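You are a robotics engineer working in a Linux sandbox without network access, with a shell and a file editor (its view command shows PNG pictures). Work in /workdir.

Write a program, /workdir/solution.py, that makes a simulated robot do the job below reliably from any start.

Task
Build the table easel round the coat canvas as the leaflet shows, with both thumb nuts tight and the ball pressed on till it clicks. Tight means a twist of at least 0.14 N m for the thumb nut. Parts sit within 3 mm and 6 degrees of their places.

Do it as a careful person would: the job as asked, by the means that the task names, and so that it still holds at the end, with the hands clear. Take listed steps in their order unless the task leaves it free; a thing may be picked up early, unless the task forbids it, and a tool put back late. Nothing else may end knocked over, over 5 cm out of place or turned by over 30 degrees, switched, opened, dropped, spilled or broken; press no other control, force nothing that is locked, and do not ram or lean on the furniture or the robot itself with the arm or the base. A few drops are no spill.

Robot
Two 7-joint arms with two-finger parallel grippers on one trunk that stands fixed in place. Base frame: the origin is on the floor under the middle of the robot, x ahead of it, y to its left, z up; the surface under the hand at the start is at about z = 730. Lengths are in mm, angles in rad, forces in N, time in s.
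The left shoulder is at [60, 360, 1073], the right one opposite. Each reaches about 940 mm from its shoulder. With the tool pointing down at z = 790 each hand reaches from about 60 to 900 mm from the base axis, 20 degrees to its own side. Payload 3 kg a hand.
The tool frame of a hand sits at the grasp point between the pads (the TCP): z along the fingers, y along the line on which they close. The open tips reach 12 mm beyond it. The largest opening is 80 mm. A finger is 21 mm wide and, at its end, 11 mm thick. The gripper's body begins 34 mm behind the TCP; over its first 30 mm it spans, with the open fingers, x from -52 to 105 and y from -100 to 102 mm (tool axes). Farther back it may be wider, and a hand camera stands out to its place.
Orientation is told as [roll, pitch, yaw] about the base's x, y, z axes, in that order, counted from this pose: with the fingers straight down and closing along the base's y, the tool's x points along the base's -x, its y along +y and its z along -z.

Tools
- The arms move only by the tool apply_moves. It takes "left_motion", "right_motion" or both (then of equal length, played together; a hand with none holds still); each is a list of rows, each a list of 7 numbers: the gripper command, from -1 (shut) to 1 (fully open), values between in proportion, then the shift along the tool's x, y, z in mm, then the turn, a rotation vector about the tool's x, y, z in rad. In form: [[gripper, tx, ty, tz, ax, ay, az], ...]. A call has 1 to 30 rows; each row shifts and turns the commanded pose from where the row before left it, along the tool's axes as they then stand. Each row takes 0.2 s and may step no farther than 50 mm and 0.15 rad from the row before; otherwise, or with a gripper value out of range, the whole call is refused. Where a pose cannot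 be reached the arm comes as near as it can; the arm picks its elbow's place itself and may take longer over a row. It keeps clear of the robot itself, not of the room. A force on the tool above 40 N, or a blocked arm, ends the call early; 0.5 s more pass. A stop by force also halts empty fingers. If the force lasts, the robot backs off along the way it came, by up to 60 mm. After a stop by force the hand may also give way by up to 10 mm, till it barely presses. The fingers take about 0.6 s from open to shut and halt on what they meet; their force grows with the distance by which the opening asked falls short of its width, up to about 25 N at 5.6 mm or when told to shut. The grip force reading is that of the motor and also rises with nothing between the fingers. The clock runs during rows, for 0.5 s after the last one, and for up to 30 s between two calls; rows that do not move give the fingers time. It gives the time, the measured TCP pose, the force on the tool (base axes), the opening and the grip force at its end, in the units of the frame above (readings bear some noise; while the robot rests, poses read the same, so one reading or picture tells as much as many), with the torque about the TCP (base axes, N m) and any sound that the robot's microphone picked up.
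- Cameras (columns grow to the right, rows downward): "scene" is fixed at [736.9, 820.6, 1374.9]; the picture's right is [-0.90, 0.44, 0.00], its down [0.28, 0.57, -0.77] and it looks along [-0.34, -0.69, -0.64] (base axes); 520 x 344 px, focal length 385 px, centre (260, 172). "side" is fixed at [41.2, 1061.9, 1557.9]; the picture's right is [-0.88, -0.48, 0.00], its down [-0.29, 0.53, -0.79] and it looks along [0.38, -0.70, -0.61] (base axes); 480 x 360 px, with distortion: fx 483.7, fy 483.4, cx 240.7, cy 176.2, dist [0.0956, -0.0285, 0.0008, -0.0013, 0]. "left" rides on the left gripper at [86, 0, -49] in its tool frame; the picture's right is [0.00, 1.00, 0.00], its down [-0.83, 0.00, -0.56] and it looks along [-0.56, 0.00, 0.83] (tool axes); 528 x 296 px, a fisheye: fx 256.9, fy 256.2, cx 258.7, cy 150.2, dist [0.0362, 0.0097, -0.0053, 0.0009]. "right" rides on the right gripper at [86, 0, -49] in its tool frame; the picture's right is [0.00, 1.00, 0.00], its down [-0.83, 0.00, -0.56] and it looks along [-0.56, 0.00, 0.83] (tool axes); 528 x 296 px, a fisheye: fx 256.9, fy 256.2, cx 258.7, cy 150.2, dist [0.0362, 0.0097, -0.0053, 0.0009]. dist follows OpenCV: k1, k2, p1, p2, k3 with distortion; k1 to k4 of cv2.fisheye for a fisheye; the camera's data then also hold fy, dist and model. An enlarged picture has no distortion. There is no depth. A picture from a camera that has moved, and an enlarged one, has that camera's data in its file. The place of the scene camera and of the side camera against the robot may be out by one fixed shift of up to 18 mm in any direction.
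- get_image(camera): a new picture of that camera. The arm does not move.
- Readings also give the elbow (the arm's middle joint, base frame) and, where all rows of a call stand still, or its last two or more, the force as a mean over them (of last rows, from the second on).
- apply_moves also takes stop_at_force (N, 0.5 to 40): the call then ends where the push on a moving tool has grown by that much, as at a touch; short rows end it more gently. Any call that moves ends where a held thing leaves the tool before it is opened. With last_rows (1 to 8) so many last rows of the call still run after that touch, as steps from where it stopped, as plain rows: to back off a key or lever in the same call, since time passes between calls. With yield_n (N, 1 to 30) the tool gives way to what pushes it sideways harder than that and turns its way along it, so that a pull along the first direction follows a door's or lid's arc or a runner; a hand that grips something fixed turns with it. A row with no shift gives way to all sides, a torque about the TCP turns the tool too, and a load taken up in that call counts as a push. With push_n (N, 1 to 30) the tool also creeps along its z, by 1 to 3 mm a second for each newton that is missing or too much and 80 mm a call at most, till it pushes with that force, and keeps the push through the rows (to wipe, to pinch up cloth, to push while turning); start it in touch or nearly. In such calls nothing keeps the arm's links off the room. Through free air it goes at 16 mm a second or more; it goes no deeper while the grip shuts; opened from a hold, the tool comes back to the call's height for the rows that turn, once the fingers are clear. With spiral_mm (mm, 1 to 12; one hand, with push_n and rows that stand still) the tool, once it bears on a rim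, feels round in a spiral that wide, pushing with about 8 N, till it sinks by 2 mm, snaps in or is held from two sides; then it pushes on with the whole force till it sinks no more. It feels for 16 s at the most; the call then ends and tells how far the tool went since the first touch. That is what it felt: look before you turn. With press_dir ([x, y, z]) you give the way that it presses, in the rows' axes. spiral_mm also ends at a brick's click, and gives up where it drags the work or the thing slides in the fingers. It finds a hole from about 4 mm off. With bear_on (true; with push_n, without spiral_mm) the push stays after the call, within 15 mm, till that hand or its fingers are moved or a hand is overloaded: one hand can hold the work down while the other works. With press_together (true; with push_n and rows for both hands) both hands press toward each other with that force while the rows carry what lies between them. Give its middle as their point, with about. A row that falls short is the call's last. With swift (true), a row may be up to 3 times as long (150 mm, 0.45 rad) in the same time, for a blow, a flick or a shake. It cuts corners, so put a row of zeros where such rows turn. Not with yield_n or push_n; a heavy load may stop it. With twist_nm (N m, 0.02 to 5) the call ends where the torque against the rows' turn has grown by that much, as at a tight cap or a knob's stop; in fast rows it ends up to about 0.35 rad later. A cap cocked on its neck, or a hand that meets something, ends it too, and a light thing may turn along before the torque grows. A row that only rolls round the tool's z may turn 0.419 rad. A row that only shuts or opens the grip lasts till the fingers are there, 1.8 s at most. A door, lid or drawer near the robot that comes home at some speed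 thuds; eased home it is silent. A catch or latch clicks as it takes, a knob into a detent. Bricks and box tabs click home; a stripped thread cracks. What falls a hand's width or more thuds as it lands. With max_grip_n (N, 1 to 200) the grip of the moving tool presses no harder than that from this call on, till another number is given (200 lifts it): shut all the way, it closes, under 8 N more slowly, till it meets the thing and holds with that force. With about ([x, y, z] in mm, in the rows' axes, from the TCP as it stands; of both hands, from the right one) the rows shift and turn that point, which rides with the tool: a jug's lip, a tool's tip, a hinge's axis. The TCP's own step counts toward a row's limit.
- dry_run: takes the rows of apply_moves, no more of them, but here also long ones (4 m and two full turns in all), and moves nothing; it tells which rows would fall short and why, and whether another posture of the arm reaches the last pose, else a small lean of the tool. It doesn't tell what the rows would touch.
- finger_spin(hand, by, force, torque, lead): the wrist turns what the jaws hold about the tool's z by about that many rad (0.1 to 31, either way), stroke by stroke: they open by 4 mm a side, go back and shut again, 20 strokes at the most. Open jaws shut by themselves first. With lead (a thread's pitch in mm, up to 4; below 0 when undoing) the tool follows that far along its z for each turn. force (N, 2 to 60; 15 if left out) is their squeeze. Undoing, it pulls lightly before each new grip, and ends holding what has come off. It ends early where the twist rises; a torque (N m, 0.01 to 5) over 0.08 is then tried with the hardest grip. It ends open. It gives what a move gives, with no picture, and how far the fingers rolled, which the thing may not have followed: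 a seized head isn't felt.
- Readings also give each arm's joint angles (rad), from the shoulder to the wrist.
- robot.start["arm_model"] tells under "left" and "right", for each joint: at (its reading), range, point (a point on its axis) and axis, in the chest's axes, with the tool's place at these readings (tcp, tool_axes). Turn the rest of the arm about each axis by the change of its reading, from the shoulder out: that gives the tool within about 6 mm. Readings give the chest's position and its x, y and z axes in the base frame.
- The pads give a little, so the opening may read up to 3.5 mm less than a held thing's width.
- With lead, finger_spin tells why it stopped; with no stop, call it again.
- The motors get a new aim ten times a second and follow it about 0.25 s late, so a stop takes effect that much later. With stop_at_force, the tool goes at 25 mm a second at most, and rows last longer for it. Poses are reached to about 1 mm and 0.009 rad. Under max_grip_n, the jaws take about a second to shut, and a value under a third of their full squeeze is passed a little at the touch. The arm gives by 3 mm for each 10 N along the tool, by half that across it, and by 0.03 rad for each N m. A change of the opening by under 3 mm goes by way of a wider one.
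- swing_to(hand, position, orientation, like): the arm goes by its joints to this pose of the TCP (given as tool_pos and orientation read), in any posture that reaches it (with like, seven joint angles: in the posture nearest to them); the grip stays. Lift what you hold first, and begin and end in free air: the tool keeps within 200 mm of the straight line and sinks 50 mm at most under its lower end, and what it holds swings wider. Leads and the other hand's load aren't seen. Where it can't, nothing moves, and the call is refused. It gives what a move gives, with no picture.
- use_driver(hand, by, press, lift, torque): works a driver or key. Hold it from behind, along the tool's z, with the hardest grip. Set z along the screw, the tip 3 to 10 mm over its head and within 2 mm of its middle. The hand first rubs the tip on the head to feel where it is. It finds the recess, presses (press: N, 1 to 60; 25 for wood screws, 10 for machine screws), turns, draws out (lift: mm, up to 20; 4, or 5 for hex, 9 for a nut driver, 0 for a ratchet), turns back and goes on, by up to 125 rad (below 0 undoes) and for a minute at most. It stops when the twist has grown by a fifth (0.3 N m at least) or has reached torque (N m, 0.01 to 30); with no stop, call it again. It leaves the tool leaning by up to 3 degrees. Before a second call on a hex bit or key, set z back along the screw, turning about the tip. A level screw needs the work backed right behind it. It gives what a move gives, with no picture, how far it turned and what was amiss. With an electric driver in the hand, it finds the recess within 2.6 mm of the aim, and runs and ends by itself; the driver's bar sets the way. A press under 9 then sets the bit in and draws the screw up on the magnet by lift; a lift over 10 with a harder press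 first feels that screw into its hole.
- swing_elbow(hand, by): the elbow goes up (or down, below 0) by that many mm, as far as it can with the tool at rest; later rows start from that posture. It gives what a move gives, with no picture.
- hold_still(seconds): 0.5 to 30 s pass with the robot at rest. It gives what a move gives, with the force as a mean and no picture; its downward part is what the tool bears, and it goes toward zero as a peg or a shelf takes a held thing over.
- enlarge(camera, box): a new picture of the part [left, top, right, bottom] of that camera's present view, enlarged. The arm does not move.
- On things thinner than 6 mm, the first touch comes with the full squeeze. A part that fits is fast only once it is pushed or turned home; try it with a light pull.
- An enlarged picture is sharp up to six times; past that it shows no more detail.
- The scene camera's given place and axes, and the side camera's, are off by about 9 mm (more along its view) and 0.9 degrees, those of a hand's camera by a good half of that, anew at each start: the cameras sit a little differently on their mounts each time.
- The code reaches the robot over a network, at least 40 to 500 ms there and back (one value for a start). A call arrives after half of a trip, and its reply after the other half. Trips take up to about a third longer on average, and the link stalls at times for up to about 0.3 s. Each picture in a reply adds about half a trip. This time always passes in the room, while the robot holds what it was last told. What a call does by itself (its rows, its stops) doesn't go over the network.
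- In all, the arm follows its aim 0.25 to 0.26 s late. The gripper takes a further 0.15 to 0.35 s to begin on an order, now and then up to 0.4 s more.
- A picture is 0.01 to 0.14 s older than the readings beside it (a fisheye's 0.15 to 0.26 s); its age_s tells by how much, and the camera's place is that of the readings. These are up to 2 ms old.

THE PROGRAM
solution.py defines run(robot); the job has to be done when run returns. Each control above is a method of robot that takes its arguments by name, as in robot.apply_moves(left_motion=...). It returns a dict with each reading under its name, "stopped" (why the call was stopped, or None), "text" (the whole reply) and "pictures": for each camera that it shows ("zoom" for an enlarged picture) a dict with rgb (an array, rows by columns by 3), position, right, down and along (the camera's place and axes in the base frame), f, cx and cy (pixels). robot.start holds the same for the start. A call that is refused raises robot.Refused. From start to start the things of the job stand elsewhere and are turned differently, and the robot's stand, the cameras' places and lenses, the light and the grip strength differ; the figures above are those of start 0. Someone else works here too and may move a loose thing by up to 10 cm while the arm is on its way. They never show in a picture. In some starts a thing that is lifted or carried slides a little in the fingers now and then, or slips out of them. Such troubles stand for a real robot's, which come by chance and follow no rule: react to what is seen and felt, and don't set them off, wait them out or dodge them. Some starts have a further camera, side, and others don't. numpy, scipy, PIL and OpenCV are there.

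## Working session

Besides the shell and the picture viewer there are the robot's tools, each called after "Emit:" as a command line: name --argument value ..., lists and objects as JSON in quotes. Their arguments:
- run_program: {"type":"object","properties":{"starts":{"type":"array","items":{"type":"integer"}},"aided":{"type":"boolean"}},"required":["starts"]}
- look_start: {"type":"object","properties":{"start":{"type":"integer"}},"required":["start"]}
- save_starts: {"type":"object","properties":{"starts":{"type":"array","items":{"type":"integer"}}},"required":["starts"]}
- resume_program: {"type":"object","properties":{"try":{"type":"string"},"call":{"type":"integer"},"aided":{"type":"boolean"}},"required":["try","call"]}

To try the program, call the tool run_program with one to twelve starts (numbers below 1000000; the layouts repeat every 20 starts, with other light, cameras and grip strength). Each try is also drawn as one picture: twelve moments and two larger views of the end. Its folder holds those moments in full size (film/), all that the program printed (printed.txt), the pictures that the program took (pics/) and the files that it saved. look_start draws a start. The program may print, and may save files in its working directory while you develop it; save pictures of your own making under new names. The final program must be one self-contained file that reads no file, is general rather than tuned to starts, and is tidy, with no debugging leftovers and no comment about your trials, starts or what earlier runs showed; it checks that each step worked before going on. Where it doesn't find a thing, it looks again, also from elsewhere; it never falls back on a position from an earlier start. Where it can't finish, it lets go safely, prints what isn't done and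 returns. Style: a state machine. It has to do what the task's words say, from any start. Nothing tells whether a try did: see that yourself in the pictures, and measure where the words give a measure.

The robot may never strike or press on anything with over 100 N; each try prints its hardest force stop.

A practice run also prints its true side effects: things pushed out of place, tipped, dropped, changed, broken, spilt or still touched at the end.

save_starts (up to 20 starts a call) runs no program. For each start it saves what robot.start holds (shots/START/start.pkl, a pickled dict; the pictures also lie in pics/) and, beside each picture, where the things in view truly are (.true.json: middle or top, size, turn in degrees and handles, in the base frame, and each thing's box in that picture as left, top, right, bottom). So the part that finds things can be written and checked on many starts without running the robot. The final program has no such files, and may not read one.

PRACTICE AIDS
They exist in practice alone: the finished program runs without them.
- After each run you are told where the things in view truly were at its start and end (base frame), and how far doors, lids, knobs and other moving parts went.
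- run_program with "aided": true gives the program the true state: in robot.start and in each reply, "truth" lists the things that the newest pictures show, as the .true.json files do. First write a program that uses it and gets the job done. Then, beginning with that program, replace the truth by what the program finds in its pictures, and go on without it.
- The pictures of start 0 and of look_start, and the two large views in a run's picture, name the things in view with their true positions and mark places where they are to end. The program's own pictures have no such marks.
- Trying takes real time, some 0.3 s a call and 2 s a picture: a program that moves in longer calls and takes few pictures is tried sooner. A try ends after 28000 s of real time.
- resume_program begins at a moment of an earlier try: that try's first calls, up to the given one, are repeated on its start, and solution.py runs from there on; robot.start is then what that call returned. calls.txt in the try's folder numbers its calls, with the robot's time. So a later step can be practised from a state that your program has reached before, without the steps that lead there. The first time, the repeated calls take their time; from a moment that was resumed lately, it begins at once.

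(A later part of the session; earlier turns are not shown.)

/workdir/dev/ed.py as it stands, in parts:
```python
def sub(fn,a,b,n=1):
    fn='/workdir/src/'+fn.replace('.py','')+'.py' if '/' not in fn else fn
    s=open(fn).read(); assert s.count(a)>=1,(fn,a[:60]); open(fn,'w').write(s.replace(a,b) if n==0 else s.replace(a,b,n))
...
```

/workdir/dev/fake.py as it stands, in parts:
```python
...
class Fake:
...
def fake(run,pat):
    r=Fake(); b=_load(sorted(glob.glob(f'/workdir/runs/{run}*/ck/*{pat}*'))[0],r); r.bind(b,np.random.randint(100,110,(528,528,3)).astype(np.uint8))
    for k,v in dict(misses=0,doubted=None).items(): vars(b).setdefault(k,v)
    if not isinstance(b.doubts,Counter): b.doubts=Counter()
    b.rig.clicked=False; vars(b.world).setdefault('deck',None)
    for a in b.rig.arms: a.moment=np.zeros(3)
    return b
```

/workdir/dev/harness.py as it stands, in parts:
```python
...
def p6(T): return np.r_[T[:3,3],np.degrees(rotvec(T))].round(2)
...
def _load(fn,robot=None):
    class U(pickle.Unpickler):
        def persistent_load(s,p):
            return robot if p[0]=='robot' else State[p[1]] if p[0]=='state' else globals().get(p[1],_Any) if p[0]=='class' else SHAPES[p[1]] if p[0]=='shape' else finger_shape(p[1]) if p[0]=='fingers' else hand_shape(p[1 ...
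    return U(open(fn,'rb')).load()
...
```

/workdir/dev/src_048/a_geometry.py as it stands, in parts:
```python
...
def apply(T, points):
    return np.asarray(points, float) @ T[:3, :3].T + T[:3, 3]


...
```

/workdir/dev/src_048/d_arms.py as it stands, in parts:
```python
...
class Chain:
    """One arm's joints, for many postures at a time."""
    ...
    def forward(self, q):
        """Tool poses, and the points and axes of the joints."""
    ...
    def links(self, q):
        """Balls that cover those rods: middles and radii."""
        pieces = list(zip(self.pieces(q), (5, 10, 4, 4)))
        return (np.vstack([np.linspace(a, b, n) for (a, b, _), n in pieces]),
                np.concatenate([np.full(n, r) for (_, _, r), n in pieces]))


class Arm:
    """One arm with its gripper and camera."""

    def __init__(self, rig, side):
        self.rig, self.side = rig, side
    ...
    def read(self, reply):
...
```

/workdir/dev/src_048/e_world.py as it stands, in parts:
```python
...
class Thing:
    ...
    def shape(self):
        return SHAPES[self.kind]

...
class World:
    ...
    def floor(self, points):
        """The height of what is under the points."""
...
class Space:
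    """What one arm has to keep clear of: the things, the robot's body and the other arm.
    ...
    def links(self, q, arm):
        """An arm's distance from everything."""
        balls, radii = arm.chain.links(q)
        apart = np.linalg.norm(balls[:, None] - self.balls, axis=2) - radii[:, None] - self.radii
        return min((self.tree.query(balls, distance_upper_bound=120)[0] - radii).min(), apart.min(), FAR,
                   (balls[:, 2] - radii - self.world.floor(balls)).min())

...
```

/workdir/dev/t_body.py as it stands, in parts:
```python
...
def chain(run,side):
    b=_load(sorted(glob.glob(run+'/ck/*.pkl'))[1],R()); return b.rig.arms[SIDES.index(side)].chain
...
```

```bash
cd /workdir; grep -n "^670 " runs/049_start135/replies.txt | cut -c1-900; grep NONE dev/mc_1.txt | cut -c1-150
cat > dev/flank.py <<'EOF'
exec(open('/workdir/dev/fake.py').read())
import json,re
b=_load('/workdir/runs/049_start135/ck/0677_ledge_FIND.pkl',Fake())
line=[l for l in open('/workdir/runs/049_start135/replies.txt') if l.startswith('670 ')][0]
q=np.array(eval(re.search(r'left_joint angles: (\[[^\]]*\])',line).group(1)))
arm=b.rig.arms[0]
T,points,axes=arm.chain.forward(q); points,axes=points[0],axes[0]
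print(q,p6(T[0])); print(points); print(axes)
for n,t in b.easel.parts.items(): print(n,apply(t.pose,(0,0,166)))
elbow,wrist=points[3],points[4]
print('axis5',axes[4],'axis6',axes[5])
up=b.easel.parts
for n,t in up.items():
    top=apply(t.pose,t.shape.vertices); top=top[top[:,2]>top[:,2].max()-3]
    print(n,'top in link5 axes (along fore, along axis6, third)',np.c_[(top-points[5])@axes[4],(top-points[5])@axes[5],(top-points[5])@np.cross(axes[4],axes[5])])
pickle.dump((points,axes),open('/tmp/fl.pkl','wb'))
EOF
python3 dev/flank.py; cat runs/049_start135/pics/726_scene.json; cat runs/049_start135/pics/727_side.json
```

```text
4:670 apply_moves {'left_motion': '9 rows', 'stop_at_force': 5} clock: 1643.4 | left_tool_pos: [809.1, 250.6, 774.2] | left_orientation: [0.007, -0.152, 3.11] | left_ft_force: [-0.7, -0.3, -0.1] | left_moment: [0.0, -0.03, -0.02] | left_opening: 66.9 | left_grip_force: 0.0 | left_joint angles: [0.11, 1.218, 0.059, 0.857, -0.035, 1.218, -3.023] | right_tool_pos: [339.2, -450.1, 1149.8] | right_orientation: [-0.002, 0.002, -0.003] | right_ft_force: [0.4, 0.5, -0.4] | right_moment: [-0.04, -0.02, 0.0] | right_opening: 54.8 | right_grip_force: 0.1 | right_joint angles: [-0.284, -0.864, -0.019, 2.606, -0.017, 1.401, -0.291] | left joints allow a turn about the tool's z of: [0.698, -5.236] | the left forearm leant on something, up to 42 N | hardest press of base, trunk or arm so far: 42 N | stops so far: 1 | stopped in row 9 (left hand): the arm was blocked (forearm on something outside); the 
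nut NONE (30.0, np.float64(31.8), np.float64(30.1), 30.0) 129 0470 box [538. -20.] at [ 97. -70.   9.] rv [-33. -37. -79.] 10
ball NONE (30.0, np.float64(30.8), 99, 30.0) 132 0908 box [538.  30.] at [104. -79.  12.] rv [112. -91.  47.] 15
ball NONE (30.0, 99, 99, 30.0) 133 0873 box [638. -20.] at [107. -11.  14.] rv [ 38. -33.  93.] 13
ball NONE (30.0, 99, np.float64(30.1), 30.0) 129 0927 box [538. -20.] at [  69. -102.   12.] rv [-156.  -30.  -65.] 17
brush NONE (30.0, 99, 99, 30.0) 124 1032 box [688.  80.] at [ 67. 111.   5.] rv [  -0.   -0. -131.] 9
upright NONE (30.0, 99, np.float64(30.0), 30.0) 133 0089 box [637. -20.] at [ 105. -133.    7.] rv [  1. 127. 127.] 12
nut NONE (30.0, 99, np.float64(31.8), 30.0) 124 0541 box [688.  80.] at [103.   5.   7.] rv [  -0.   -0. -149.] 12
upright NONE (30.0, 99, np.float64(30.0), 30.0) 127 0142 box [688. 130.] at [  36. -110.    7.] rv [ 67. -73. -73.] 7
ball NONE (30.0, 99, 99, 30.0) 130 0937 box [688.  81.] at [100.  -2.  12.] rv [  0.   0. -75.] 13
rail NONE (30.0, 99, np.float64(30.1), 30.0) 123 0370 box [637. 130.] at [  51. -110.    9.] rv [  0.   0. -84.] 4
mast NONE (30.0, 99, np.float64(31.8), 30.0) 127 0730 box [687. 129.] at [103.  16.   9.] rv [90.  7.  7.] 13
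ledge NONE (30.0, 99, np.float64(30.5), 30.0) 131 0393 box [688.  80.] at [114.   1.   8.] rv [-180.   -3.   -0.] 18
brush NONE (30.0, 99, 99, 30.0) 131 1160 box [688.  80.] at [  35. -164.    5.] rv [ 0.  0. 23.] 10
peg NONE (30.0, 99, np.float64(30.5), 30.0) 128 0193 box [688. -70.] at [95. 38.  6.] rv [ 69. -69.  69.] 16
clamp NONE (30.0, np.float64(31.1), 99, 30.0) 130 0871 box [688.  80.] at [117. 101.   8.] rv [  12.    1. -172.] 10
peg NONE (30.0, 99, np.float64(30.5), 30.0) 131 0323 box [688.  80.] at [105.  34.   6.] rv [ 42. -83.  42.] 13
peg NONE (30.0, 99, np.float64(30.5), 30.0) 123 0216 box [637. 130.] at [117.  38.   6.] rv [ 21. -88.  21.] 27
ball NONE (30.0, np.float64(34.0), 99, 30.0) 129 0927 box [538. -20.] at [107.  55.  12.] rv [-83. -59. -83.] 15
nut NONE (30.0, 99, np.float64(31.7), 30.0) 133 0594 box [638. -20.] at [101. -43.   7.] rv [ 0.  0. 21.] 10
rail NONE (30.0, np.float64(31.6), np.float64(31.5), 30.0) 125 0461 box [588. 181.] at [103.  80.   9.] rv [  0.   0. 178.] 12
nut NONE (30.0, 99, np.float64(30.1), 30.0) 128 0588 box [688. -70.] at [102.  56.   7.] rv [  0.   0. 176.] 12
brush NONE (30.0, np.float64(31.5), 99, 30.0) 130 1200 box [687.  81.] at [-90.  48.   5.] rv [  -0.   -0. -174.] 27
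upright NONE (30.0, np.float64(30.0), np.float64(30.0), 30.0) 123 0139 box [637. 130.] at [103.  13.   7.] rv [90.  2.  2.] 26
nut NONE (30.0, 99, np.float64(31.7), 30.0) 126 0509 box [688.  80.] at [ 97. -78.   7.] rv [0. 0. 5.] 13
[ 0.11  1.22  0.06  0.86 -0.04  1.22 -3.02] [809.13 250.82 774.11 179.2   -2.74 -13.65]
[[  59.9   360.   1072.9 ]
 [  59.9   360.   1072.9 ]
 [ 354.63  327.46 1182.12]
 [ 382.41  319.47 1104.81]
 [ 754.53  264.42  991.96]
 [ 754.53  264.42  991.96]
 [ 824.3   251.05  872.96]]
[[ 0.    0.   -1.  ]
 [ 0.11  0.99  0.  ]
 [-0.93  0.1  -0.35]
 [ 0.13  0.99 -0.06]
 [-0.86  0.14  0.48]
 [ 0.15  0.99 -0.02]
 [ 0.15  0.    0.99]]
box [702.1  129.32 904.15]
right upright [752.15  79.68 943.62]
left upright [751.44 179.67 943.62]
right peg [580.04  78.45 836.23]
left peg [579.32 178.45 836.23]
axis5 [-0.86  0.14  0.48] axis6 [ 0.15  0.99 -0.02]
box top in link5 axes (along fore, along axis6, third) [[ -88.38 -208.57  175.66]
 [ -66.4   -60.4   183.56]]
right upright top in link5 axes (along fore, along axis6, third) [[ -49.86 -181.44   34.41]
 [ -49.54 -180.51   34.53]
 [ -48.91 -179.78   34.77]
 [ -48.07 -179.36   35.09]
 [ -47.14 -179.32   35.45]
 [ -46.27 -179.66   35.78]
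 [ -45.58 -180.34   36.05]
 [ -45.19 -181.24   36.2 ]
 [ -45.16 -182.24   36.22]
 [ -45.48 -183.17   36.1 ]
 [ -46.11 -183.9    35.86]
 [ -46.96 -184.32   35.54]
 [ -47.88 -184.36   35.18]
 [ -48.76 -184.01   34.85]
 [ -49.44 -183.34   34.58]
 [ -49.83 -182.44   34.43]
 [ -48.63 -181.59   33.82]
 [ -48.43 -181.01   33.89]
 [ -48.03 -180.55   34.04]
 [ -47.5  -180.29   34.24]
 [ -46.92 -180.26   34.47]
 [ -46.37 -180.48   34.67]
 [ -45.94 -180.9    34.84]
 [ -45.7  -181.47   34.93]
 [ -45.68 -182.09   34.95]
 [ -45.88 -182.68   34.87]
 [ -46.28 -183.14   34.72]
 [ -46.81 -183.4    34.52]
 [ -47.39 -183.42   34.3 ]
 [ -47.94 -183.21   34.09]
 [ -48.36 -182.78   33.92]
 [ -48.61 -182.22   33.83]]
left upright top in link5 axes (along fore, along axis6, third) [[-35.21 -82.66  39.68]
 [-34.89 -81.73  39.8 ]
 [-34.26 -81.    40.04]
 [-33.42 -80.58  40.36]
 [-32.49 -80.54  40.72]
 [-31.62 -80.88  41.05]
 [-30.93 -81.56  41.32]
 [-30.54 -82.46  41.47]
 [-30.51 -83.46  41.48]
 [-30.83 -84.39  41.36]
 [-31.46 -85.12  41.13]
 [-32.31 -85.54  40.8 ]
 [-33.23 -85.58  40.45]
 [-34.11 -85.23  40.11]
 [-34.79 -84.56  39.85]
 [-35.18 -83.66  39.7 ]
 [-33.98 -82.81  39.08]
 [-33.78 -82.23  39.16]
 [-33.38 -81.77  39.31]
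 [-32.85 -81.51  39.51]
 [-32.27 -81.48  39.73]
 [-31.72 -81.7   39.94]
 [-31.29 -82.12  40.11]
 [-31.05 -82.69  40.2 ]
 [-31.03 -83.31  40.21]
 [-31.23 -83.9   40.14]
 [-31.63 -84.36  39.99]
 [-32.16 -84.62  39.79]
 [-32.74 -84.64  39.57]
 [-33.29 -84.43  39.36]
 [-33.71 -84.    39.19]
 [-33.96 -83.44  39.1 ]]
right peg top in link5 axes (along fore, along axis6, third) [[ -84.57 -182.61  152.78]
 [ -66.76 -185.61  159.59]
 [ -66.58 -183.21  160.17]
 [ -66.77 -181.17  161.57]
 [ -68.08 -190.04  161.09]
 [ -67.29 -188.01  159.92]
 [ -65.65 -185.89  161.68]
 [ -65.51 -184.07  162.11]
 [ -65.66 -182.53  163.17]
 [ -66.65 -189.24  162.81]
 [ -66.05 -187.7   161.92]]
left peg top in link5 axes (along fore, along axis6, third) [[-69.92 -83.83 158.05]
 [-52.11 -86.83 164.86]
 [-51.93 -84.43 165.44]
 [-52.12 -82.39 166.83]
 [-53.43 -91.26 166.36]
 [-52.64 -89.23 165.18]
 [-51.   -87.11 166.94]
 [-50.86 -85.29 167.38]
 [-51.01 -83.75 168.44]
 [-52.   -90.46 168.08]
 [-51.4  -88.92 167.19]]
{"position": [563.8, 671.1, 1573.6], "right": [-0.9961, -0.0888, 0.0], "down": [-0.074, 0.8304, -0.5522], "along": [0.049, -0.55, -0.8337], "f": 416.4, "cx": 260.0, "cy": 172.0, "age_s": 0.108}{"position": [666.0, -492.0, 1574.3], "right": [0.9981, -0.0612, 0.0], "down": [-0.0496, -0.8099, -0.5844], "along": [0.0357, 0.5833, -0.8115], "f": 347.1, "cx": 240.7, "cy": 176.2, "fy": 346.9, "dist": [0.0956, -0.0285, 0.0008, -0.0013, 0], "model": "radial", "age_s": 0.095}
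```

```bash
cd /workdir; cat > /tmp/e.py <<'EOF'
exec(open('/workdir/dev/ed.py').read())
sub('d_arms','''                np.concatenate([np.full(n, r) for (_, _, r), n in pieces]))
''','''                np.concatenate([np.full(n, r) for (_, _, r), n in pieces]))

    def flank(self, q):
        """Balls that cover the side to which the forearm bends out before the wrist."""
        _, (points,), (axes,) = self.forward(q)
        return points[4] + np.linspace((0, -75), (180, -50), 5) @ axes[4:6], np.full(5, 54)
''')
sub('e_world','''        apart = np.linalg.norm(balls[:, None] - self.balls, axis=2) - radii[:, None] - self.radii
''','''        apart = np.linalg.norm(balls[:, None] - self.balls, axis=2) - radii[:, None] - self.radii
        balls, radii = map(np.concatenate, zip((balls, radii), arm.chain.flank(q)))
''')
EOF
cat dev/ed.py; python3 /tmp/e.py; grep -n "flank" src/*.py; ls runs/047_start123/ck | head -40; ls runs/047_start123/ck | wc -l
```

```text
def sub(fn,a,b,n=1):
    fn='/workdir/src/'+fn.replace('.py','')+'.py' if '/' not in fn else fn
    s=open(fn).read(); assert s.count(a)>=1,(fn,a[:60]); open(fn,'w').write(s.replace(a,b) if n==0 else s.replace(a,b,n))
def cut(fn,a,b,new):
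    """replace from the start of a up to (not including) b; b=None: to the end"""
    fn='/workdir/src/'+fn.replace('.py','')+'.py' if '/' not in fn else fn
    s=open(fn).read(); i=s.index(a); j=len(s) if b is None else s.index(b,i+1); open(fn,'w').write(s[:i]+new+s[j:])
src/d_arms.py:151:    def flank(self, q):
src/e_world.py:153:        balls, radii = map(np.concatenate, zip((balls, radii), arm.chain.flank(q)))
0000_-_SURVEY.pkl
0083_-_FORESEE.pkl
0083_-_NEXT_STEP.pkl
0083_right_upright_FIND.pkl
0089_right_upright_PICK.pkl
0098_right_upright_CARRY.pkl
0102_right_upright_ALIGN.pkl
0115_right_upright_INSERT.pkl
0119_right_upright_CONFIRM.pkl
0125_right_upright_VERIFY.pkl
0129_left_upright_FIND.pkl
0129_right_upright_NEXT_STEP.pkl
0139_left_upright_PICK.pkl
0147_left_upright_CARRY.pkl
0151_left_upright_ALIGN.pkl
0165_left_upright_INSERT.pkl
0169_left_upright_CONFIRM.pkl
0175_left_upright_VERIFY.pkl
0179_left_upright_NEXT_STEP.pkl
0179_right_peg_FIND.pkl
0190_right_peg_FIND.pkl
0196_right_peg_PICK.pkl
0204_right_peg_CARRY.pkl
0204_right_peg_PUT_DOWN.pkl
0209_right_peg_FIND.pkl
0216_right_peg_PICK.pkl
0226_right_peg_CARRY.pkl
0230_right_peg_ALIGN.pkl
0244_right_peg_INSERT.pkl
0248_right_peg_CONFIRM.pkl
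0254_right_peg_VERIFY.pkl
0258_left_peg_FIND.pkl
0258_right_peg_NEXT_STEP.pkl
0265_left_peg_PICK.pkl
0275_left_peg_CARRY.pkl
0279_left_peg_ALIGN.pkl
0291_left_peg_INSERT.pkl
0295_left_peg_CONFIRM.pkl
0301_left_peg_VERIFY.pkl
0305_ledge_FIND.pkl
135
```

```bash
cd /workdir; cat > dev/flank2.py <<'EOF'
exec(open('/workdir/dev/fake.py').read())
import os
new=Chain.flank
none=lambda s,q:(np.zeros((0,3)),np.zeros(0))
n=0
for f in sorted(glob.glob('/workdir/runs/047_*/ck/*.pkl')):
    if not any(s in f for s in ('_PICK','_INSERT','_CONFIRM','_VERIFY','_PUSH','_SCREW')): continue
    b=_load(f,Fake())
    qs=[(a,a.q,'now') for a in b.rig.arms]
    if b.option is not None and b.option.posture is not None: qs.append((b.option.arm,b.option.posture,'opt'))
    sp=Space(b.world,b.rig.arms[0],but=[b.part],alone=True)
    for a,q,tag in qs:
        Chain.flank=none; o=sp.links(q,a); Chain.flank=new; w=sp.links(q,a); n+=1
        if w<30 and w<o-1: print(f.split('runs/')[1],a.side,tag,round(o),round(w))
print(n)
EOF
time python3 dev/flank2.py
```

```text
047_start123/ck/0216_right_peg_PICK.pkl right opt 40 3
047_start123/ck/0244_right_peg_INSERT.pkl right now 40 23
047_start123/ck/0244_right_peg_INSERT.pkl right opt 40 12
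047_start123/ck/0248_right_peg_CONFIRM.pkl right now 40 24
047_start123/ck/0248_right_peg_CONFIRM.pkl right opt 40 12
047_start123/ck/0254_right_peg_VERIFY.pkl right opt 40 12
047_start123/ck/0545_left_thumb_nut_PICK.pkl right opt 40 6
047_start123/ck/0929_drawer_VERIFY.pkl right opt 40 -16
047_start123/ck/0951_pot_PICK.pkl right opt 40 14
047_start123/ck/0980_pot_INSERT.pkl right now 40 -2
047_start123/ck/0980_pot_INSERT.pkl right opt 40 -5
047_start123/ck/0983_pot_CONFIRM.pkl right now 40 -4
047_start123/ck/0983_pot_CONFIRM.pkl right opt 40 -5
047_start123/ck/0989_pot_VERIFY.pkl right now 40 28
047_start123/ck/0989_pot_VERIFY.pkl right opt 40 -5
047_start123/ck/1000_brush_PICK.pkl right opt 40 5
047_start123/ck/1025_brush_INSERT.pkl right now 40 1
047_start123/ck/1025_brush_INSERT.pkl right opt 40 -17
047_start123/ck/1027_brush_CONFIRM.pkl right now 40 -12
047_start123/ck/1027_brush_CONFIRM.pkl right opt 40 -17
047_start123/ck/1033_brush_VERIFY.pkl right opt 40 -17
047_start124/ck/0185_right_peg_PICK.pkl right opt 40 12
047_start124/ck/0210_right_peg_INSERT.pkl right now 40 5
047_start124/ck/0210_right_peg_INSERT.pkl right opt 40 6
047_start124/ck/0213_right_peg_CONFIRM.pkl right now 40 -3
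047_start124/ck/0213_right_peg_CONFIRM.pkl right opt 40 6
047_start124/ck/0219_right_peg_VERIFY.pkl right opt 40 6
047_start124/ck/0223_right_peg_PUSH.pkl right opt 40 6
047_start124/ck/0236_right_peg_VERIFY.pkl right opt 40 2
047_start124/ck/0253_left_peg_PICK.pkl right opt 40 21
047_start124/ck/0276_left_peg_INSERT.pkl right now 40 7
047_start124/ck/0276_left_peg_INSERT.pkl right opt 40 -14
047_start124/ck/0280_left_peg_CONFIRM.pkl right now 40 -18
047_start124/ck/0280_left_peg_CONFIRM.pkl right opt 40 -14
047_start124/ck/0286_left_peg_VERIFY.pkl right now 40 15
047_start124/ck/0286_left_peg_VERIFY.pkl right opt 40 -17
047_start124/ck/0407_right_thumb_nut_PICK.pkl right opt 40 16
047_start124/ck/0856_ball_PICK.pkl right opt 40 19
047_start124/ck/0964_drawer_VERIFY.pkl right opt 40 -20
047_start124/ck/0983_pot_PICK.pkl right opt 40 -22
047_start124/ck/1010_pot_INSERT.pkl right now 40 3
047_start124/ck/1010_pot_INSERT.pkl right opt 40 -2
047_start124/ck/1013_pot_CONFIRM.pkl right now 40 -1
047_start124/ck/1013_pot_CONFIRM.pkl right opt 40 -2
047_start124/ck/1019_pot_VERIFY.pkl right now 40 29
047_start124/ck/1019_pot_VERIFY.pkl right opt 40 -3
047_start124/ck/1057_brush_INSERT.pkl right now 40 16
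047_start124/ck/1057_brush_INSERT.pkl right opt 40 2
047_start124/ck/1059_brush_CONFIRM.pkl right now 40 6
047_start124/ck/1059_brush_CONFIRM.pkl right opt 40 2
047_start124/ck/1065_brush_VERIFY.pkl right opt 40 2
047_start125/ck/0245_right_peg_PICK.pkl right opt 40 1
047_start125/ck/0270_right_peg_INSERT.pkl right now 40 13
047_start125/ck/0270_right_peg_INSERT.pkl right opt 40 8
047_start125/ck/0275_right_peg_CONFIRM.pkl right now 40 14
047_start125/ck/0275_right_peg_CONFIRM.pkl right opt 40 8
047_start125/ck/0281_right_peg_VERIFY.pkl right opt 40 8
047_start125/ck/0285_right_peg_PUSH.pkl right opt 40 8
047_start125/ck/0544_right_thumb_nut_PICK.pkl right opt 40 3
047_start125/ck/0574_right_thumb_nut_INSERT.pkl right now 40 -2
047_start125/ck/0574_right_thumb_nut_INSERT.pkl right opt 40 -8
047_start125/ck/0577_right_thumb_nut_CONFIRM.pkl right now 40 -13
047_start125/ck/0577_right_thumb_nut_CONFIRM.pkl right opt 40 -8
047_start125/ck/0583_right_thumb_nut_SCREW.pkl right now 40 0
047_start125/ck/0583_right_thumb_nut_SCREW.pkl right opt 40 -8
047_start125/ck/0783_mast_PICK.pkl left opt 40 24
047_start126/ck/0224_right_peg_PICK.pkl right opt 40 24
047_start126/ck/0249_right_peg_INSERT.pkl right now 40 0
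047_start126/ck/0249_right_peg_INSERT.pkl right opt 40 -3
047_start126/ck/0252_right_peg_CONFIRM.pkl right now 40 -8
047_start126/ck/0252_right_peg_CONFIRM.pkl right opt 40 -3
047_start126/ck/0258_right_peg_VERIFY.pkl right opt 40 -3
047_start126/ck/0262_right_peg_PUSH.pkl right opt 40 -3
047_start126/ck/0275_right_peg_VERIFY.pkl right now 40 28
047_start126/ck/0275_right_peg_VERIFY.pkl right opt 40 1
047_start126/ck/0297_left_peg_PICK.pkl right now 40 20
047_start126/ck/0297_left_peg_PICK.pkl right opt 40 -5
047_start126/ck/0347_left_peg_INSERT.pkl right now 40 -11
047_start126/ck/0347_left_peg_INSERT.pkl right opt 40 -27
047_start126/ck/0351_left_peg_CONFIRM.pkl right now 40 -31
047_start126/ck/0351_left_peg_CONFIRM.pkl right opt 40 -27
047_start126/ck/0357_left_peg_VERIFY.pkl right now 40 7
047_start126/ck/0357_left_peg_VERIFY.pkl right opt 40 -28
047_start126/ck/0509_right_thumb_nut_PICK.pkl right opt 40 3
047_start126/ck/0891_clamp_PICK.pkl right opt 40 13
047_start126/ck/0921_clamp_INSERT.pkl right opt 40 20
047_start126/ck/0928_clamp_CONFIRM.pkl right now 40 15
047_start126/ck/0928_clamp_CONFIRM.pkl right opt 40 19
047_start126/ck/0934_clamp_VERIFY.pkl right opt 40 19
047_start126/ck/1028_drawer_PICK.pkl right opt 40 0
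047_start126/ck/1054_drawer_INSERT.pkl right now 40 18
047_start126/ck/1054_drawer_INSERT.pkl right opt 40 -12
047_start126/ck/1059_drawer_CONFIRM.pkl right now 40 -12
047_start126/ck/1059_drawer_CONFIRM.pkl right opt 40 -12
047_start126/ck/1065_drawer_VERIFY.pkl right now 40 1
047_start126/ck/1065_drawer_VERIFY.pkl right opt 40 -11
047_start126/ck/1069_drawer_PUSH.pkl right now 40 -1
047_start126/ck/1069_drawer_PUSH.pkl right opt 40 -12
047_start126/ck/1084_drawer_VERIFY.pkl right opt 40 -20
047_start126/ck/1154_brush_PICK.pkl right opt 40 29
047_start126/ck/1178_brush_INSERT.pkl right now 40 4
047_start126/ck/1178_brush_INSERT.pkl right opt 40 -5
047_start126/ck/1180_brush_CONFIRM.pkl right now 40 -1
047_start126/ck/1180_brush_CONFIRM.pkl right opt 40 -5
047_start126/ck/1200_brush_VERIFY.pkl right opt 40 -5
047_start127/ck/0239_right_peg_INSERT.pkl right now 40 10
047_start127/ck/0239_right_peg_INSERT.pkl right opt 40 -7
047_start127/ck/0243_right_peg_CONFIRM.pkl right now 40 -9
047_start127/ck/0243_right_peg_CONFIRM.pkl right opt 40 -7
047_start127/ck/0249_right_peg_VERIFY.pkl right now 40 18
047_start127/ck/0249_right_peg_VERIFY.pkl right opt 40 -4
047_start127/ck/0286_left_peg_INSERT.pkl right now 40 8
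047_start127/ck/0286_left_peg_INSERT.pkl right opt 40 -22
047_start127/ck/0290_left_peg_CONFIRM.pkl right now 40 -23
047_start127/ck/0290_left_peg_CONFIRM.pkl right opt 40 -22
047_start127/ck/0296_left_peg_VERIFY.pkl right now 40 23
047_start127/ck/0296_left_peg_VERIFY.pkl right opt 40 -20
047_start127/ck/0477_right_thumb_nut_PICK.pkl right opt 40 5
047_start127/ck/0630_left_thumb_nut_INSERT.pkl right opt 40 6
047_start127/ck/0640_left_thumb_nut_CONFIRM.pkl right now 40 5
047_start127/ck/0640_left_thumb_nut_CONFIRM.pkl right opt 40 6
047_start127/ck/0646_left_thumb_nut_SCREW.pkl right opt 40 6
047_start127/ck/0730_mast_PICK.pkl left opt 40 27
047_start127/ck/0979_drawer_VERIFY.pkl right opt 40 -12
047_start127/ck/0996_pot_PICK.pkl right opt 40 21
047_start127/ck/1023_pot_INSERT.pkl right now 40 -3
047_start127/ck/1023_pot_INSERT.pkl right opt 40 -13
047_start127/ck/1026_pot_CONFIRM.pkl right now 40 -14
047_start127/ck/1026_pot_CONFIRM.pkl right opt 40 -13
047_start127/ck/1032_pot_VERIFY.pkl right now 40 13
047_start127/ck/1032_pot_VERIFY.pkl right opt 40 -13
047_start127/ck/1045_brush_PICK.pkl right opt 40 15
047_start127/ck/1069_brush_INSERT.pkl right now 40 0
047_start127/ck/1069_brush_INSERT.pkl right opt 40 -15
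047_start127/ck/1071_brush_CONFIRM.pkl right now 40 -11
047_start127/ck/1071_brush_CONFIRM.pkl right opt 40 -15
047_start127/ck/1077_brush_VERIFY.pkl right opt 40 -15
047_start128/ck/0193_right_peg_PICK.pkl right opt 29 8
047_start128/ck/0275_left_peg_PICK.pkl right opt 40 10
047_start128/ck/0306_left_peg_INSERT.pkl right now 40 -12
047_start128/ck/0306_left_peg_INSERT.pkl right opt 40 -17
047_start128/ck/0309_left_peg_CONFIRM.pkl right now 40 -17
047_start128/ck/0309_left_peg_CONFIRM.pkl right opt 40 -17
047_start128/ck/0315_left_peg_VERIFY.pkl right opt 40 -17
047_start128/ck/0319_left_peg_PUSH.pkl right opt 40 -17
047_start128/ck/0459_right_thumb_nut_PICK.pkl right opt 40 -2
047_start128/ck/0588_left_thumb_nut_PICK.pkl right opt 40 -2
047_start128/ck/0908_clamp_PICK.pkl right opt 40 9
047_start128/ck/0933_clamp_INSERT.pkl right opt 40 13
047_start128/ck/0940_clamp_CONFIRM.pkl right now 40 8
047_start128/ck/0940_clamp_CONFIRM.pkl right opt 40 13
047_start128/ck/0946_clamp_VERIFY.pkl right opt 40 12
047_start128/ck/1010_drawer_PICK.pkl right opt 40 -3
047_start128/ck/1039_drawer_INSERT.pkl right now 40 11
047_start128/ck/1039_drawer_INSERT.pkl right opt 40 -20
047_start128/ck/1050_drawer_CONFIRM.pkl right now 40 -21
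047_start128/ck/1050_drawer_CONFIRM.pkl right opt 40 -20
047_start128/ck/1056_drawer_VERIFY.pkl right now 40 19
047_start128/ck/1056_drawer_VERIFY.pkl right opt 40 -20
047_start128/ck/1060_drawer_PUSH.pkl right now 40 19
047_start128/ck/1060_drawer_PUSH.pkl right opt 40 -20
047_start128/ck/1091_pot_PICK.pkl right opt 40 15
047_start128/ck/1115_pot_INSERT.pkl right now 40 13
047_start128/ck/1115_pot_INSERT.pkl right opt 40 2
047_start128/ck/1118_pot_CONFIRM.pkl right now 40 0
047_start128/ck/1118_pot_CONFIRM.pkl right opt 40 2
047_start128/ck/1124_pot_VERIFY.pkl right opt 40 2
047_start128/ck/1135_brush_PICK.pkl right opt 40 20
047_start128/ck/1163_brush_INSERT.pkl right now 40 6
047_start128/ck/1163_brush_INSERT.pkl right opt 40 -12
047_start128/ck/1165_brush_CONFIRM.pkl right now 40 -4
047_start128/ck/1165_brush_CONFIRM.pkl right opt 40 -12
047_start128/ck/1171_brush_VERIFY.pkl right opt 40 -12
047_start129/ck/0198_right_peg_PICK.pkl right now 40 4
047_start129/ck/0198_right_peg_PICK.pkl right opt 40 -16
047_start129/ck/0278_left_peg_PICK.pkl right opt 40 6
047_start129/ck/0305_left_peg_INSERT.pkl right now 40 -10
047_start129/ck/0305_left_peg_INSERT.pkl right opt 40 -39
047_start129/ck/0309_left_peg_CONFIRM.pkl right now 40 -42
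047_start129/ck/0309_left_peg_CONFIRM.pkl right opt 40 -39
047_start129/ck/0315_left_peg_VERIFY.pkl right now 40 7
047_start129/ck/0315_left_peg_VERIFY.pkl right opt 40 -40
047_start129/ck/0332_ledge_PICK.pkl right opt 40 -8
047_start129/ck/0601_left_thumb_nut_PICK.pkl right now 40 30
047_start129/ck/0601_left_thumb_nut_PICK.pkl right opt 40 -18
047_start129/ck/0762_mast_PICK.pkl right opt 40 27
047_start129/ck/0794_mast_INSERT.pkl right opt 40 27
047_start129/ck/0798_mast_CONFIRM.pkl right now 40 26
047_start129/ck/0798_mast_CONFIRM.pkl right opt 40 27
047_start129/ck/0804_mast_VERIFY.pkl right now 40 9
047_start129/ck/0804_mast_VERIFY.pkl right opt 40 27
047_start129/ck/0872_clamp_PICK.pkl right opt 40 -43
047_start129/ck/0977_drawer_PICK.pkl right opt 40 3
047_start129/ck/1005_drawer_INSERT.pkl right now 40 4
047_start129/ck/1005_drawer_INSERT.pkl right opt 40 -26
047_start129/ck/1008_drawer_CONFIRM.pkl right now 40 -26
047_start129/ck/1008_drawer_CONFIRM.pkl right opt 40 -26
047_start129/ck/1014_drawer_VERIFY.pkl right now 40 29
047_start129/ck/1014_drawer_VERIFY.pkl right opt 40 -25
047_start129/ck/1018_drawer_PUSH.pkl right now 40 29
047_start129/ck/1018_drawer_PUSH.pkl right opt 40 -26
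047_start129/ck/1055_pot_PICK.pkl right opt 40 13
047_start129/ck/1084_pot_INSERT.pkl right now 40 23
047_start129/ck/1084_pot_INSERT.pkl right opt 40 20
047_start129/ck/1087_pot_CONFIRM.pkl right now 40 22
047_start129/ck/1087_pot_CONFIRM.pkl right opt 40 20
047_start129/ck/1093_pot_VERIFY.pkl right opt 40 20
047_start129/ck/1106_brush_PICK.pkl right opt 40 3
047_start129/ck/1131_brush_INSERT.pkl right now 40 21
047_start129/ck/1131_brush_INSERT.pkl right opt 40 7
047_start129/ck/1133_brush_CONFIRM.pkl right now 40 11
047_start129/ck/1133_brush_CONFIRM.pkl right opt 40 7
047_start129/ck/1139_brush_VERIFY.pkl right opt 40 7
047_start130/ck/0221_right_peg_PICK.pkl right opt 40 -3
047_start130/ck/0245_right_peg_INSERT.pkl right now 40 17
047_start130/ck/0245_right_peg_INSERT.pkl right opt 40 3
047_start130/ck/0249_right_peg_CONFIRM.pkl right now 40 -3
047_start130/ck/0249_right_peg_CONFIRM.pkl right opt 40 3
047_start130/ck/0255_right_peg_VERIFY.pkl right now 40 19
047_start130/ck/0255_right_peg_VERIFY.pkl right opt 40 5
047_start130/ck/0295_left_peg_PICK.pkl right opt 40 -20
047_start130/ck/0481_right_thumb_nut_PICK.pkl right opt 40 3
047_start130/ck/0620_left_thumb_nut_PICK.pkl right opt 40 1
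047_start130/ck/0937_ball_PICK.pkl right opt 40 -5
047_start130/ck/0958_ball_PICK.pkl right opt 40 2
047_start130/ck/1070_drawer_PICK.pkl right opt 40 4
047_start130/ck/1101_drawer_INSERT.pkl right now 40 18
047_start130/ck/1101_drawer_INSERT.pkl right opt 40 -11
047_start130/ck/1104_drawer_CONFIRM.pkl right now 40 -12
047_start130/ck/1104_drawer_CONFIRM.pkl right opt 40 -11
047_start130/ck/1110_drawer_VERIFY.pkl right now 40 1
047_start130/ck/1110_drawer_VERIFY.pkl right opt 40 -11
047_start130/ck/1114_drawer_PUSH.pkl right now 40 -2
047_start130/ck/1114_drawer_PUSH.pkl right opt 40 -11
047_start130/ck/1131_drawer_VERIFY.pkl right opt 40 -20
047_start130/ck/1200_brush_PICK.pkl right opt 40 29
047_start130/ck/1224_brush_INSERT.pkl right now 40 18
047_start130/ck/1224_brush_INSERT.pkl right opt 40 4
047_start130/ck/1226_brush_CONFIRM.pkl right now 40 8
047_start130/ck/1226_brush_CONFIRM.pkl right opt 40 4
047_start130/ck/1232_brush_VERIFY.pkl right opt 40 4
047_start131/ck/0218_right_peg_PICK.pkl right opt 40 -19
047_start131/ck/0243_right_peg_INSERT.pkl right now 40 6
047_start131/ck/0243_right_peg_INSERT.pkl right opt 40 4
047_start131/ck/0250_right_peg_CONFIRM.pkl right now 40 3
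047_start131/ck/0250_right_peg_CONFIRM.pkl right opt 40 4
047_start131/ck/0256_right_peg_VERIFY.pkl right opt 40 4
047_start131/ck/0260_right_peg_PUSH.pkl right opt 40 4
047_start131/ck/0273_right_peg_VERIFY.pkl right opt 40 2
047_start131/ck/0323_left_peg_PICK.pkl right opt 40 29
047_start131/ck/0344_left_peg_PICK.pkl right opt 40 18
047_start131/ck/0369_left_peg_INSERT.pkl right now 40 -11
047_start131/ck/0369_left_peg_INSERT.pkl right opt 40 -28
047_start131/ck/0373_left_peg_CONFIRM.pkl right now 40 -30
047_start131/ck/0373_left_peg_CONFIRM.pkl right opt 40 -28
047_start131/ck/0379_left_peg_VERIFY.pkl right now 40 7
047_start131/ck/0379_left_peg_VERIFY.pkl right opt 40 -29
047_start131/ck/1026_drawer_PICK.pkl right opt 40 0
047_start131/ck/1054_drawer_INSERT.pkl right now 40 18
047_start131/ck/1054_drawer_INSERT.pkl right opt 40 -13
047_start131/ck/1061_drawer_CONFIRM.pkl right now 40 -13
047_start131/ck/1061_drawer_CONFIRM.pkl right opt 40 -13
047_start131/ck/1067_drawer_VERIFY.pkl right now 40 1
047_start131/ck/1067_drawer_VERIFY.pkl right opt 40 -13
047_start131/ck/1071_drawer_PUSH.pkl right now 40 -2
047_start131/ck/1071_drawer_PUSH.pkl right opt 40 -13
047_start131/ck/1083_drawer_VERIFY.pkl right opt 40 -20
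047_start131/ck/1102_pot_PICK.pkl right opt 40 21
047_start131/ck/1133_pot_INSERT.pkl right now 40 1
047_start131/ck/1133_pot_INSERT.pkl right opt 40 -3
047_start131/ck/1140_pot_CONFIRM.pkl right now 40 -12
047_start131/ck/1140_pot_CONFIRM.pkl right opt 40 -3
047_start131/ck/1146_pot_VERIFY.pkl right now 40 13
047_start131/ck/1146_pot_VERIFY.pkl right opt 40 -3
047_start131/ck/1185_brush_INSERT.pkl right now 40 16
047_start131/ck/1185_brush_INSERT.pkl right opt 40 2
047_start131/ck/1187_brush_CONFIRM.pkl right now 40 6
047_start131/ck/1187_brush_CONFIRM.pkl right opt 40 2
047_start131/ck/1193_brush_VERIFY.pkl right opt 40 2
047_start132/ck/0224_right_peg_PICK.pkl right opt 40 4
047_start132/ck/0252_right_peg_INSERT.pkl right now 40 30
047_start132/ck/0252_right_peg_INSERT.pkl right opt 40 -11
047_start132/ck/0256_right_peg_CONFIRM.pkl right now 40 -5
047_start132/ck/0256_right_peg_CONFIRM.pkl right opt 40 -11
047_start132/ck/0262_right_peg_VERIFY.pkl right opt 40 -11
047_start132/ck/0311_left_peg_INSERT.pkl right now 40 21
047_start132/ck/0314_left_peg_CONFIRM.pkl right now 40 21
047_start132/ck/0320_left_peg_VERIFY.pkl right now 40 21
047_start132/ck/0324_left_peg_PUSH.pkl right now 40 21
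047_start132/ck/0496_right_thumb_nut_PICK.pkl right opt 40 -24
047_start132/ck/0854_clamp_PICK.pkl right now 40 27
047_start132/ck/0854_clamp_PICK.pkl right opt 40 19
047_start132/ck/0954_drawer_PICK.pkl right opt 40 24
047_start132/ck/0980_drawer_INSERT.pkl right now 40 5
047_start132/ck/0980_drawer_INSERT.pkl right opt 40 -24
047_start132/ck/0995_drawer_CONFIRM.pkl right now 40 -19
047_start132/ck/0995_drawer_CONFIRM.pkl right opt 40 -24
047_start132/ck/1001_drawer_VERIFY.pkl right opt 40 -24
047_start132/ck/1005_drawer_PUSH.pkl right opt 40 -24
047_start132/ck/1016_drawer_VERIFY.pkl right opt 40 -12
047_start132/ck/1039_pot_PICK.pkl right opt 40 -2
047_start132/ck/1063_pot_INSERT.pkl right now 40 9
047_start132/ck/1063_pot_INSERT.pkl right opt 40 -4
047_start132/ck/1068_pot_CONFIRM.pkl right now 40 3
047_start132/ck/1068_pot_CONFIRM.pkl right opt 40 -4
047_start132/ck/1074_pot_VERIFY.pkl right opt 40 -4
047_start132/ck/1088_brush_PICK.pkl right opt 40 13
047_start132/ck/1114_brush_INSERT.pkl right now 40 24
047_start132/ck/1114_brush_INSERT.pkl right opt 40 9
047_start132/ck/1116_brush_CONFIRM.pkl right now 40 18
047_start132/ck/1116_brush_CONFIRM.pkl right opt 40 9
047_start132/ck/1122_brush_VERIFY.pkl right opt 40 9
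047_start133/ck/0240_right_peg_PICK.pkl right opt 40 30
047_start133/ck/0269_right_peg_INSERT.pkl right now 40 14
047_start133/ck/0269_right_peg_INSERT.pkl right opt 40 -32
047_start133/ck/0273_right_peg_CONFIRM.pkl right now 40 -28
047_start133/ck/0273_right_peg_CONFIRM.pkl right opt 40 -32
047_start133/ck/0279_right_peg_VERIFY.pkl right now 40 25
047_start133/ck/0279_right_peg_VERIFY.pkl right opt 40 -31
047_start133/ck/0471_right_thumb_nut_PICK.pkl right opt 40 -9
047_start133/ck/0498_right_thumb_nut_INSERT.pkl right opt 40 27
047_start133/ck/0501_right_thumb_nut_CONFIRM.pkl right now 40 29
047_start133/ck/0501_right_thumb_nut_CONFIRM.pkl right opt 40 27
047_start133/ck/0507_right_thumb_nut_SCREW.pkl right opt 40 27
047_start133/ck/0594_left_thumb_nut_PICK.pkl right opt 40 9
047_start133/ck/0819_clamp_PICK.pkl right opt 40 -17
047_start133/ck/0873_ball_PICK.pkl right opt 40 -8
047_start133/ck/0994_pot_PICK.pkl right opt 40 21
047_start133/ck/1020_pot_INSERT.pkl right now 40 13
047_start133/ck/1020_pot_INSERT.pkl right opt 40 15
047_start133/ck/1023_pot_CONFIRM.pkl right now 40 17
047_start133/ck/1023_pot_CONFIRM.pkl right opt 40 15
047_start133/ck/1029_pot_VERIFY.pkl right opt 40 14
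047_start133/ck/1045_brush_PICK.pkl right opt 40 27
047_start133/ck/1072_brush_INSERT.pkl right now 40 12
047_start133/ck/1072_brush_INSERT.pkl right opt 40 -5
047_start133/ck/1074_brush_CONFIRM.pkl right now 40 3
047_start133/ck/1074_brush_CONFIRM.pkl right opt 40 -5
047_start133/ck/1080_brush_VERIFY.pkl right opt 40 -5
2253
real	0m18.492s
user	0m10.219s
sys	0m2.421s
```

```bash
cd /workdir; cat > dev/flank3.py <<'EOF'
exec(open('/workdir/dev/fake.py').read())
for f in ['047_start129/ck/0309_left_peg_CONFIRM','047_start126/ck/0351_left_peg_CONFIRM','047_start129/ck/1008_drawer_CONFIRM','047_start127/ck/1026_pot_CONFIRM','047_start123/ck/1027_brush_CONFIRM','047_start125/ck/0577_right_thumb_nut_CONFIRM']:
    b=_load('/workdir/runs/'+f+'.pkl',Fake())
    a=b.rig.arms[1]; sp=Space(b.world,a,but=[b.part],alone=True)
    T,p,ax=a.chain.forward(a.q); balls,r=a.chain.flank(a.q)
    d,i=sp.tree.query(balls)
    print(f,'q',a.q,'\n tool',p6(T[0]),'wrist',p[0,4],'ax5',ax[0,4],'ax6',ax[0,5],'\n things',d-r,'at',sp.cloud[i[np.argmin(d)]],'floor',balls[:,2]-r-b.world.floor(balls))
for a in b.rig.arms: print(a.side,a.chain.at,'\n',a.chain.axes)
EOF
python3 dev/flank3.py
```

```text
047_start129/ck/0309_left_peg_CONFIRM q [ 0.81  0.55 -0.09  2.   -0.77  0.56 -1.82] 
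 tool [544.12  33.31 830.31 164.21   6.27  33.59] wrist [ 445.07  -12.36 1027.06] ax5 [ 0.44  0.35 -0.83] ax6 [-0.9   0.13 -0.42] 
 things [ 91.18  50.93   9.68 -19.97 -42.06] at [577.53  35.78 898.45] floor [266.89 226.98 187.07 147.16 107.25]
047_start126/ck/0351_left_peg_CONFIRM q [ 0.78  0.93 -0.18  1.51 -0.33  0.13 -2.  ] 
 tool [ 692.82  127.72  832.69 -158.49    9.1   -45.16] wrist [549.54  11.91 961.76] ax5 [ 0.58  0.32 -0.75] ax6 [-0.76  0.55 -0.34] 
 things [ 94.12  56.42  25.57  -2.85 -30.63] at [693.13  33.92 822.05] floor [195.18 159.25 123.32  87.38  51.45]
047_start129/ck/1008_drawer_CONFIRM q [ 0.89  0.5  -0.17  2.39 -0.31  0.13  1.06] 
 tool [439.56 -20.37 765.21  -0.02 169.81  -0.  ] wrist [360.27 -97.03 961.28] ax5 [ 0.24  0.11 -0.96] ax6 [-0.86  0.49 -0.15] 
 things [ 95.19  83.92  58.33  14.74 -26.07] at [ 462.03 -102.64  772.53] floor [180.97 136.59  92.21  47.83   3.45]
047_start127/ck/1026_pot_CONFIRM q [ 0.66  0.81 -0.02  1.63 -0.04  0.53  0.14] 
 tool [638.78  67.42 801.64 -44.5  164.14   2.88] wrist [538.7   -2.9  990.38] ax5 [ 0.52  0.38 -0.76] ax6 [-0.62  0.78 -0.04] 
 things [134.53 102.91  72.2   28.69 -13.73] at [684.84  57.69 841.16] floor [201.17 166.57 131.97  97.37  62.78]
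047_start123/ck/1027_brush_CONFIRM q [ 1.02  0.85 -0.27  1.67 -1.12  0.36  0.33] 
 tool [ 579.17  147.16  794.04 -104.15  103.1   -37.93] wrist [466.9   62.1  969.41] ax5 [ 0.52  0.34 -0.78] ax6 [-0.72 -0.33 -0.62] 
 things [ 86.83  62.79  45.02  20.22 -11.65] at [634.46 142.18 841.26] floor [223.58 184.46 145.35 106.23  67.12]
047_start125/ck/0577_right_thumb_nut_CONFIRM q [ 0.27  1.2   0.24  1.05  1.51  1.71 -2.09] 
 tool [641.35 126.49 948.92 -75.05  50.02 104.22] wrist [683.9  -94.34 946.47] ax5 [ 0.69  0.4  -0.6 ] ax6 [0.62 0.11 0.78] 
 things [ 81.43  58.81  38.56  32.05 -13.36] at [807.44  -9.2  778.75] floor [96.42 74.27 52.13 37.98 15.83]
left [-0.09 -0.48  0.03  2.52  0.02  1.1  -0.07] 
 [[ 0.    0.   -1.  ]
 [-0.09  1.    0.  ]
 [ 0.46  0.04 -0.89]
 [-0.06  1.    0.01]
 [-0.89 -0.06  0.45]
 [-0.07  1.    0.  ]
 [ 0.    0.    1.  ]]
right [ 0.42  0.07  0.08  1.98 -0.01  1.09  0.5 ] 
 [[ 0.    0.    1.  ]
 [-0.4   0.91  0.  ]
 [ 0.06  0.03  1.  ]
 [-0.47  0.88  0.01]
 [ 0.78  0.42 -0.46]
 [-0.48  0.88  0.  ]
 [ 0.    0.   -1.  ]]
```

View /workdir/start0/pics/000_scene.png

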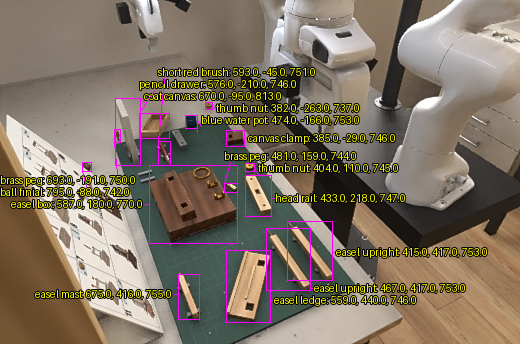

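```bash
cd /workdir; ls runs/047_start129/film runs/047_start127/film; python3 - <<'EOF'
import cv2,glob,numpy as np
fs=sorted(glob.glob('/workdir/runs/047_start129/film/*.png'))
ims=[cv2.resize(cv2.imread(f),(520,344)) for f in fs[:12]]
cv2.imwrite('/workdir/view/f.png',np.vstack([np.hstack(ims[i:i+3]) for i in range(0,12,3)]))
EOF
```

```text
runs/047_start127/film:
00_0s.png
01_62s.png
02_113s.png
03_224s.png
04_347s.png
05_542s.png
06_834s.png
07_1029s.png
08_1279s.png
09_1575s.png
10_1945s.png
11_2377s.png

runs/047_start129/film:
00_0s.png
01_61s.png
02_111s.png
03_198s.png
04_308s.png
05_527s.png
06_808s.png
07_1054s.png
08_1301s.png
09_1532s.png
10_1887s.png
11_2268s.png
```

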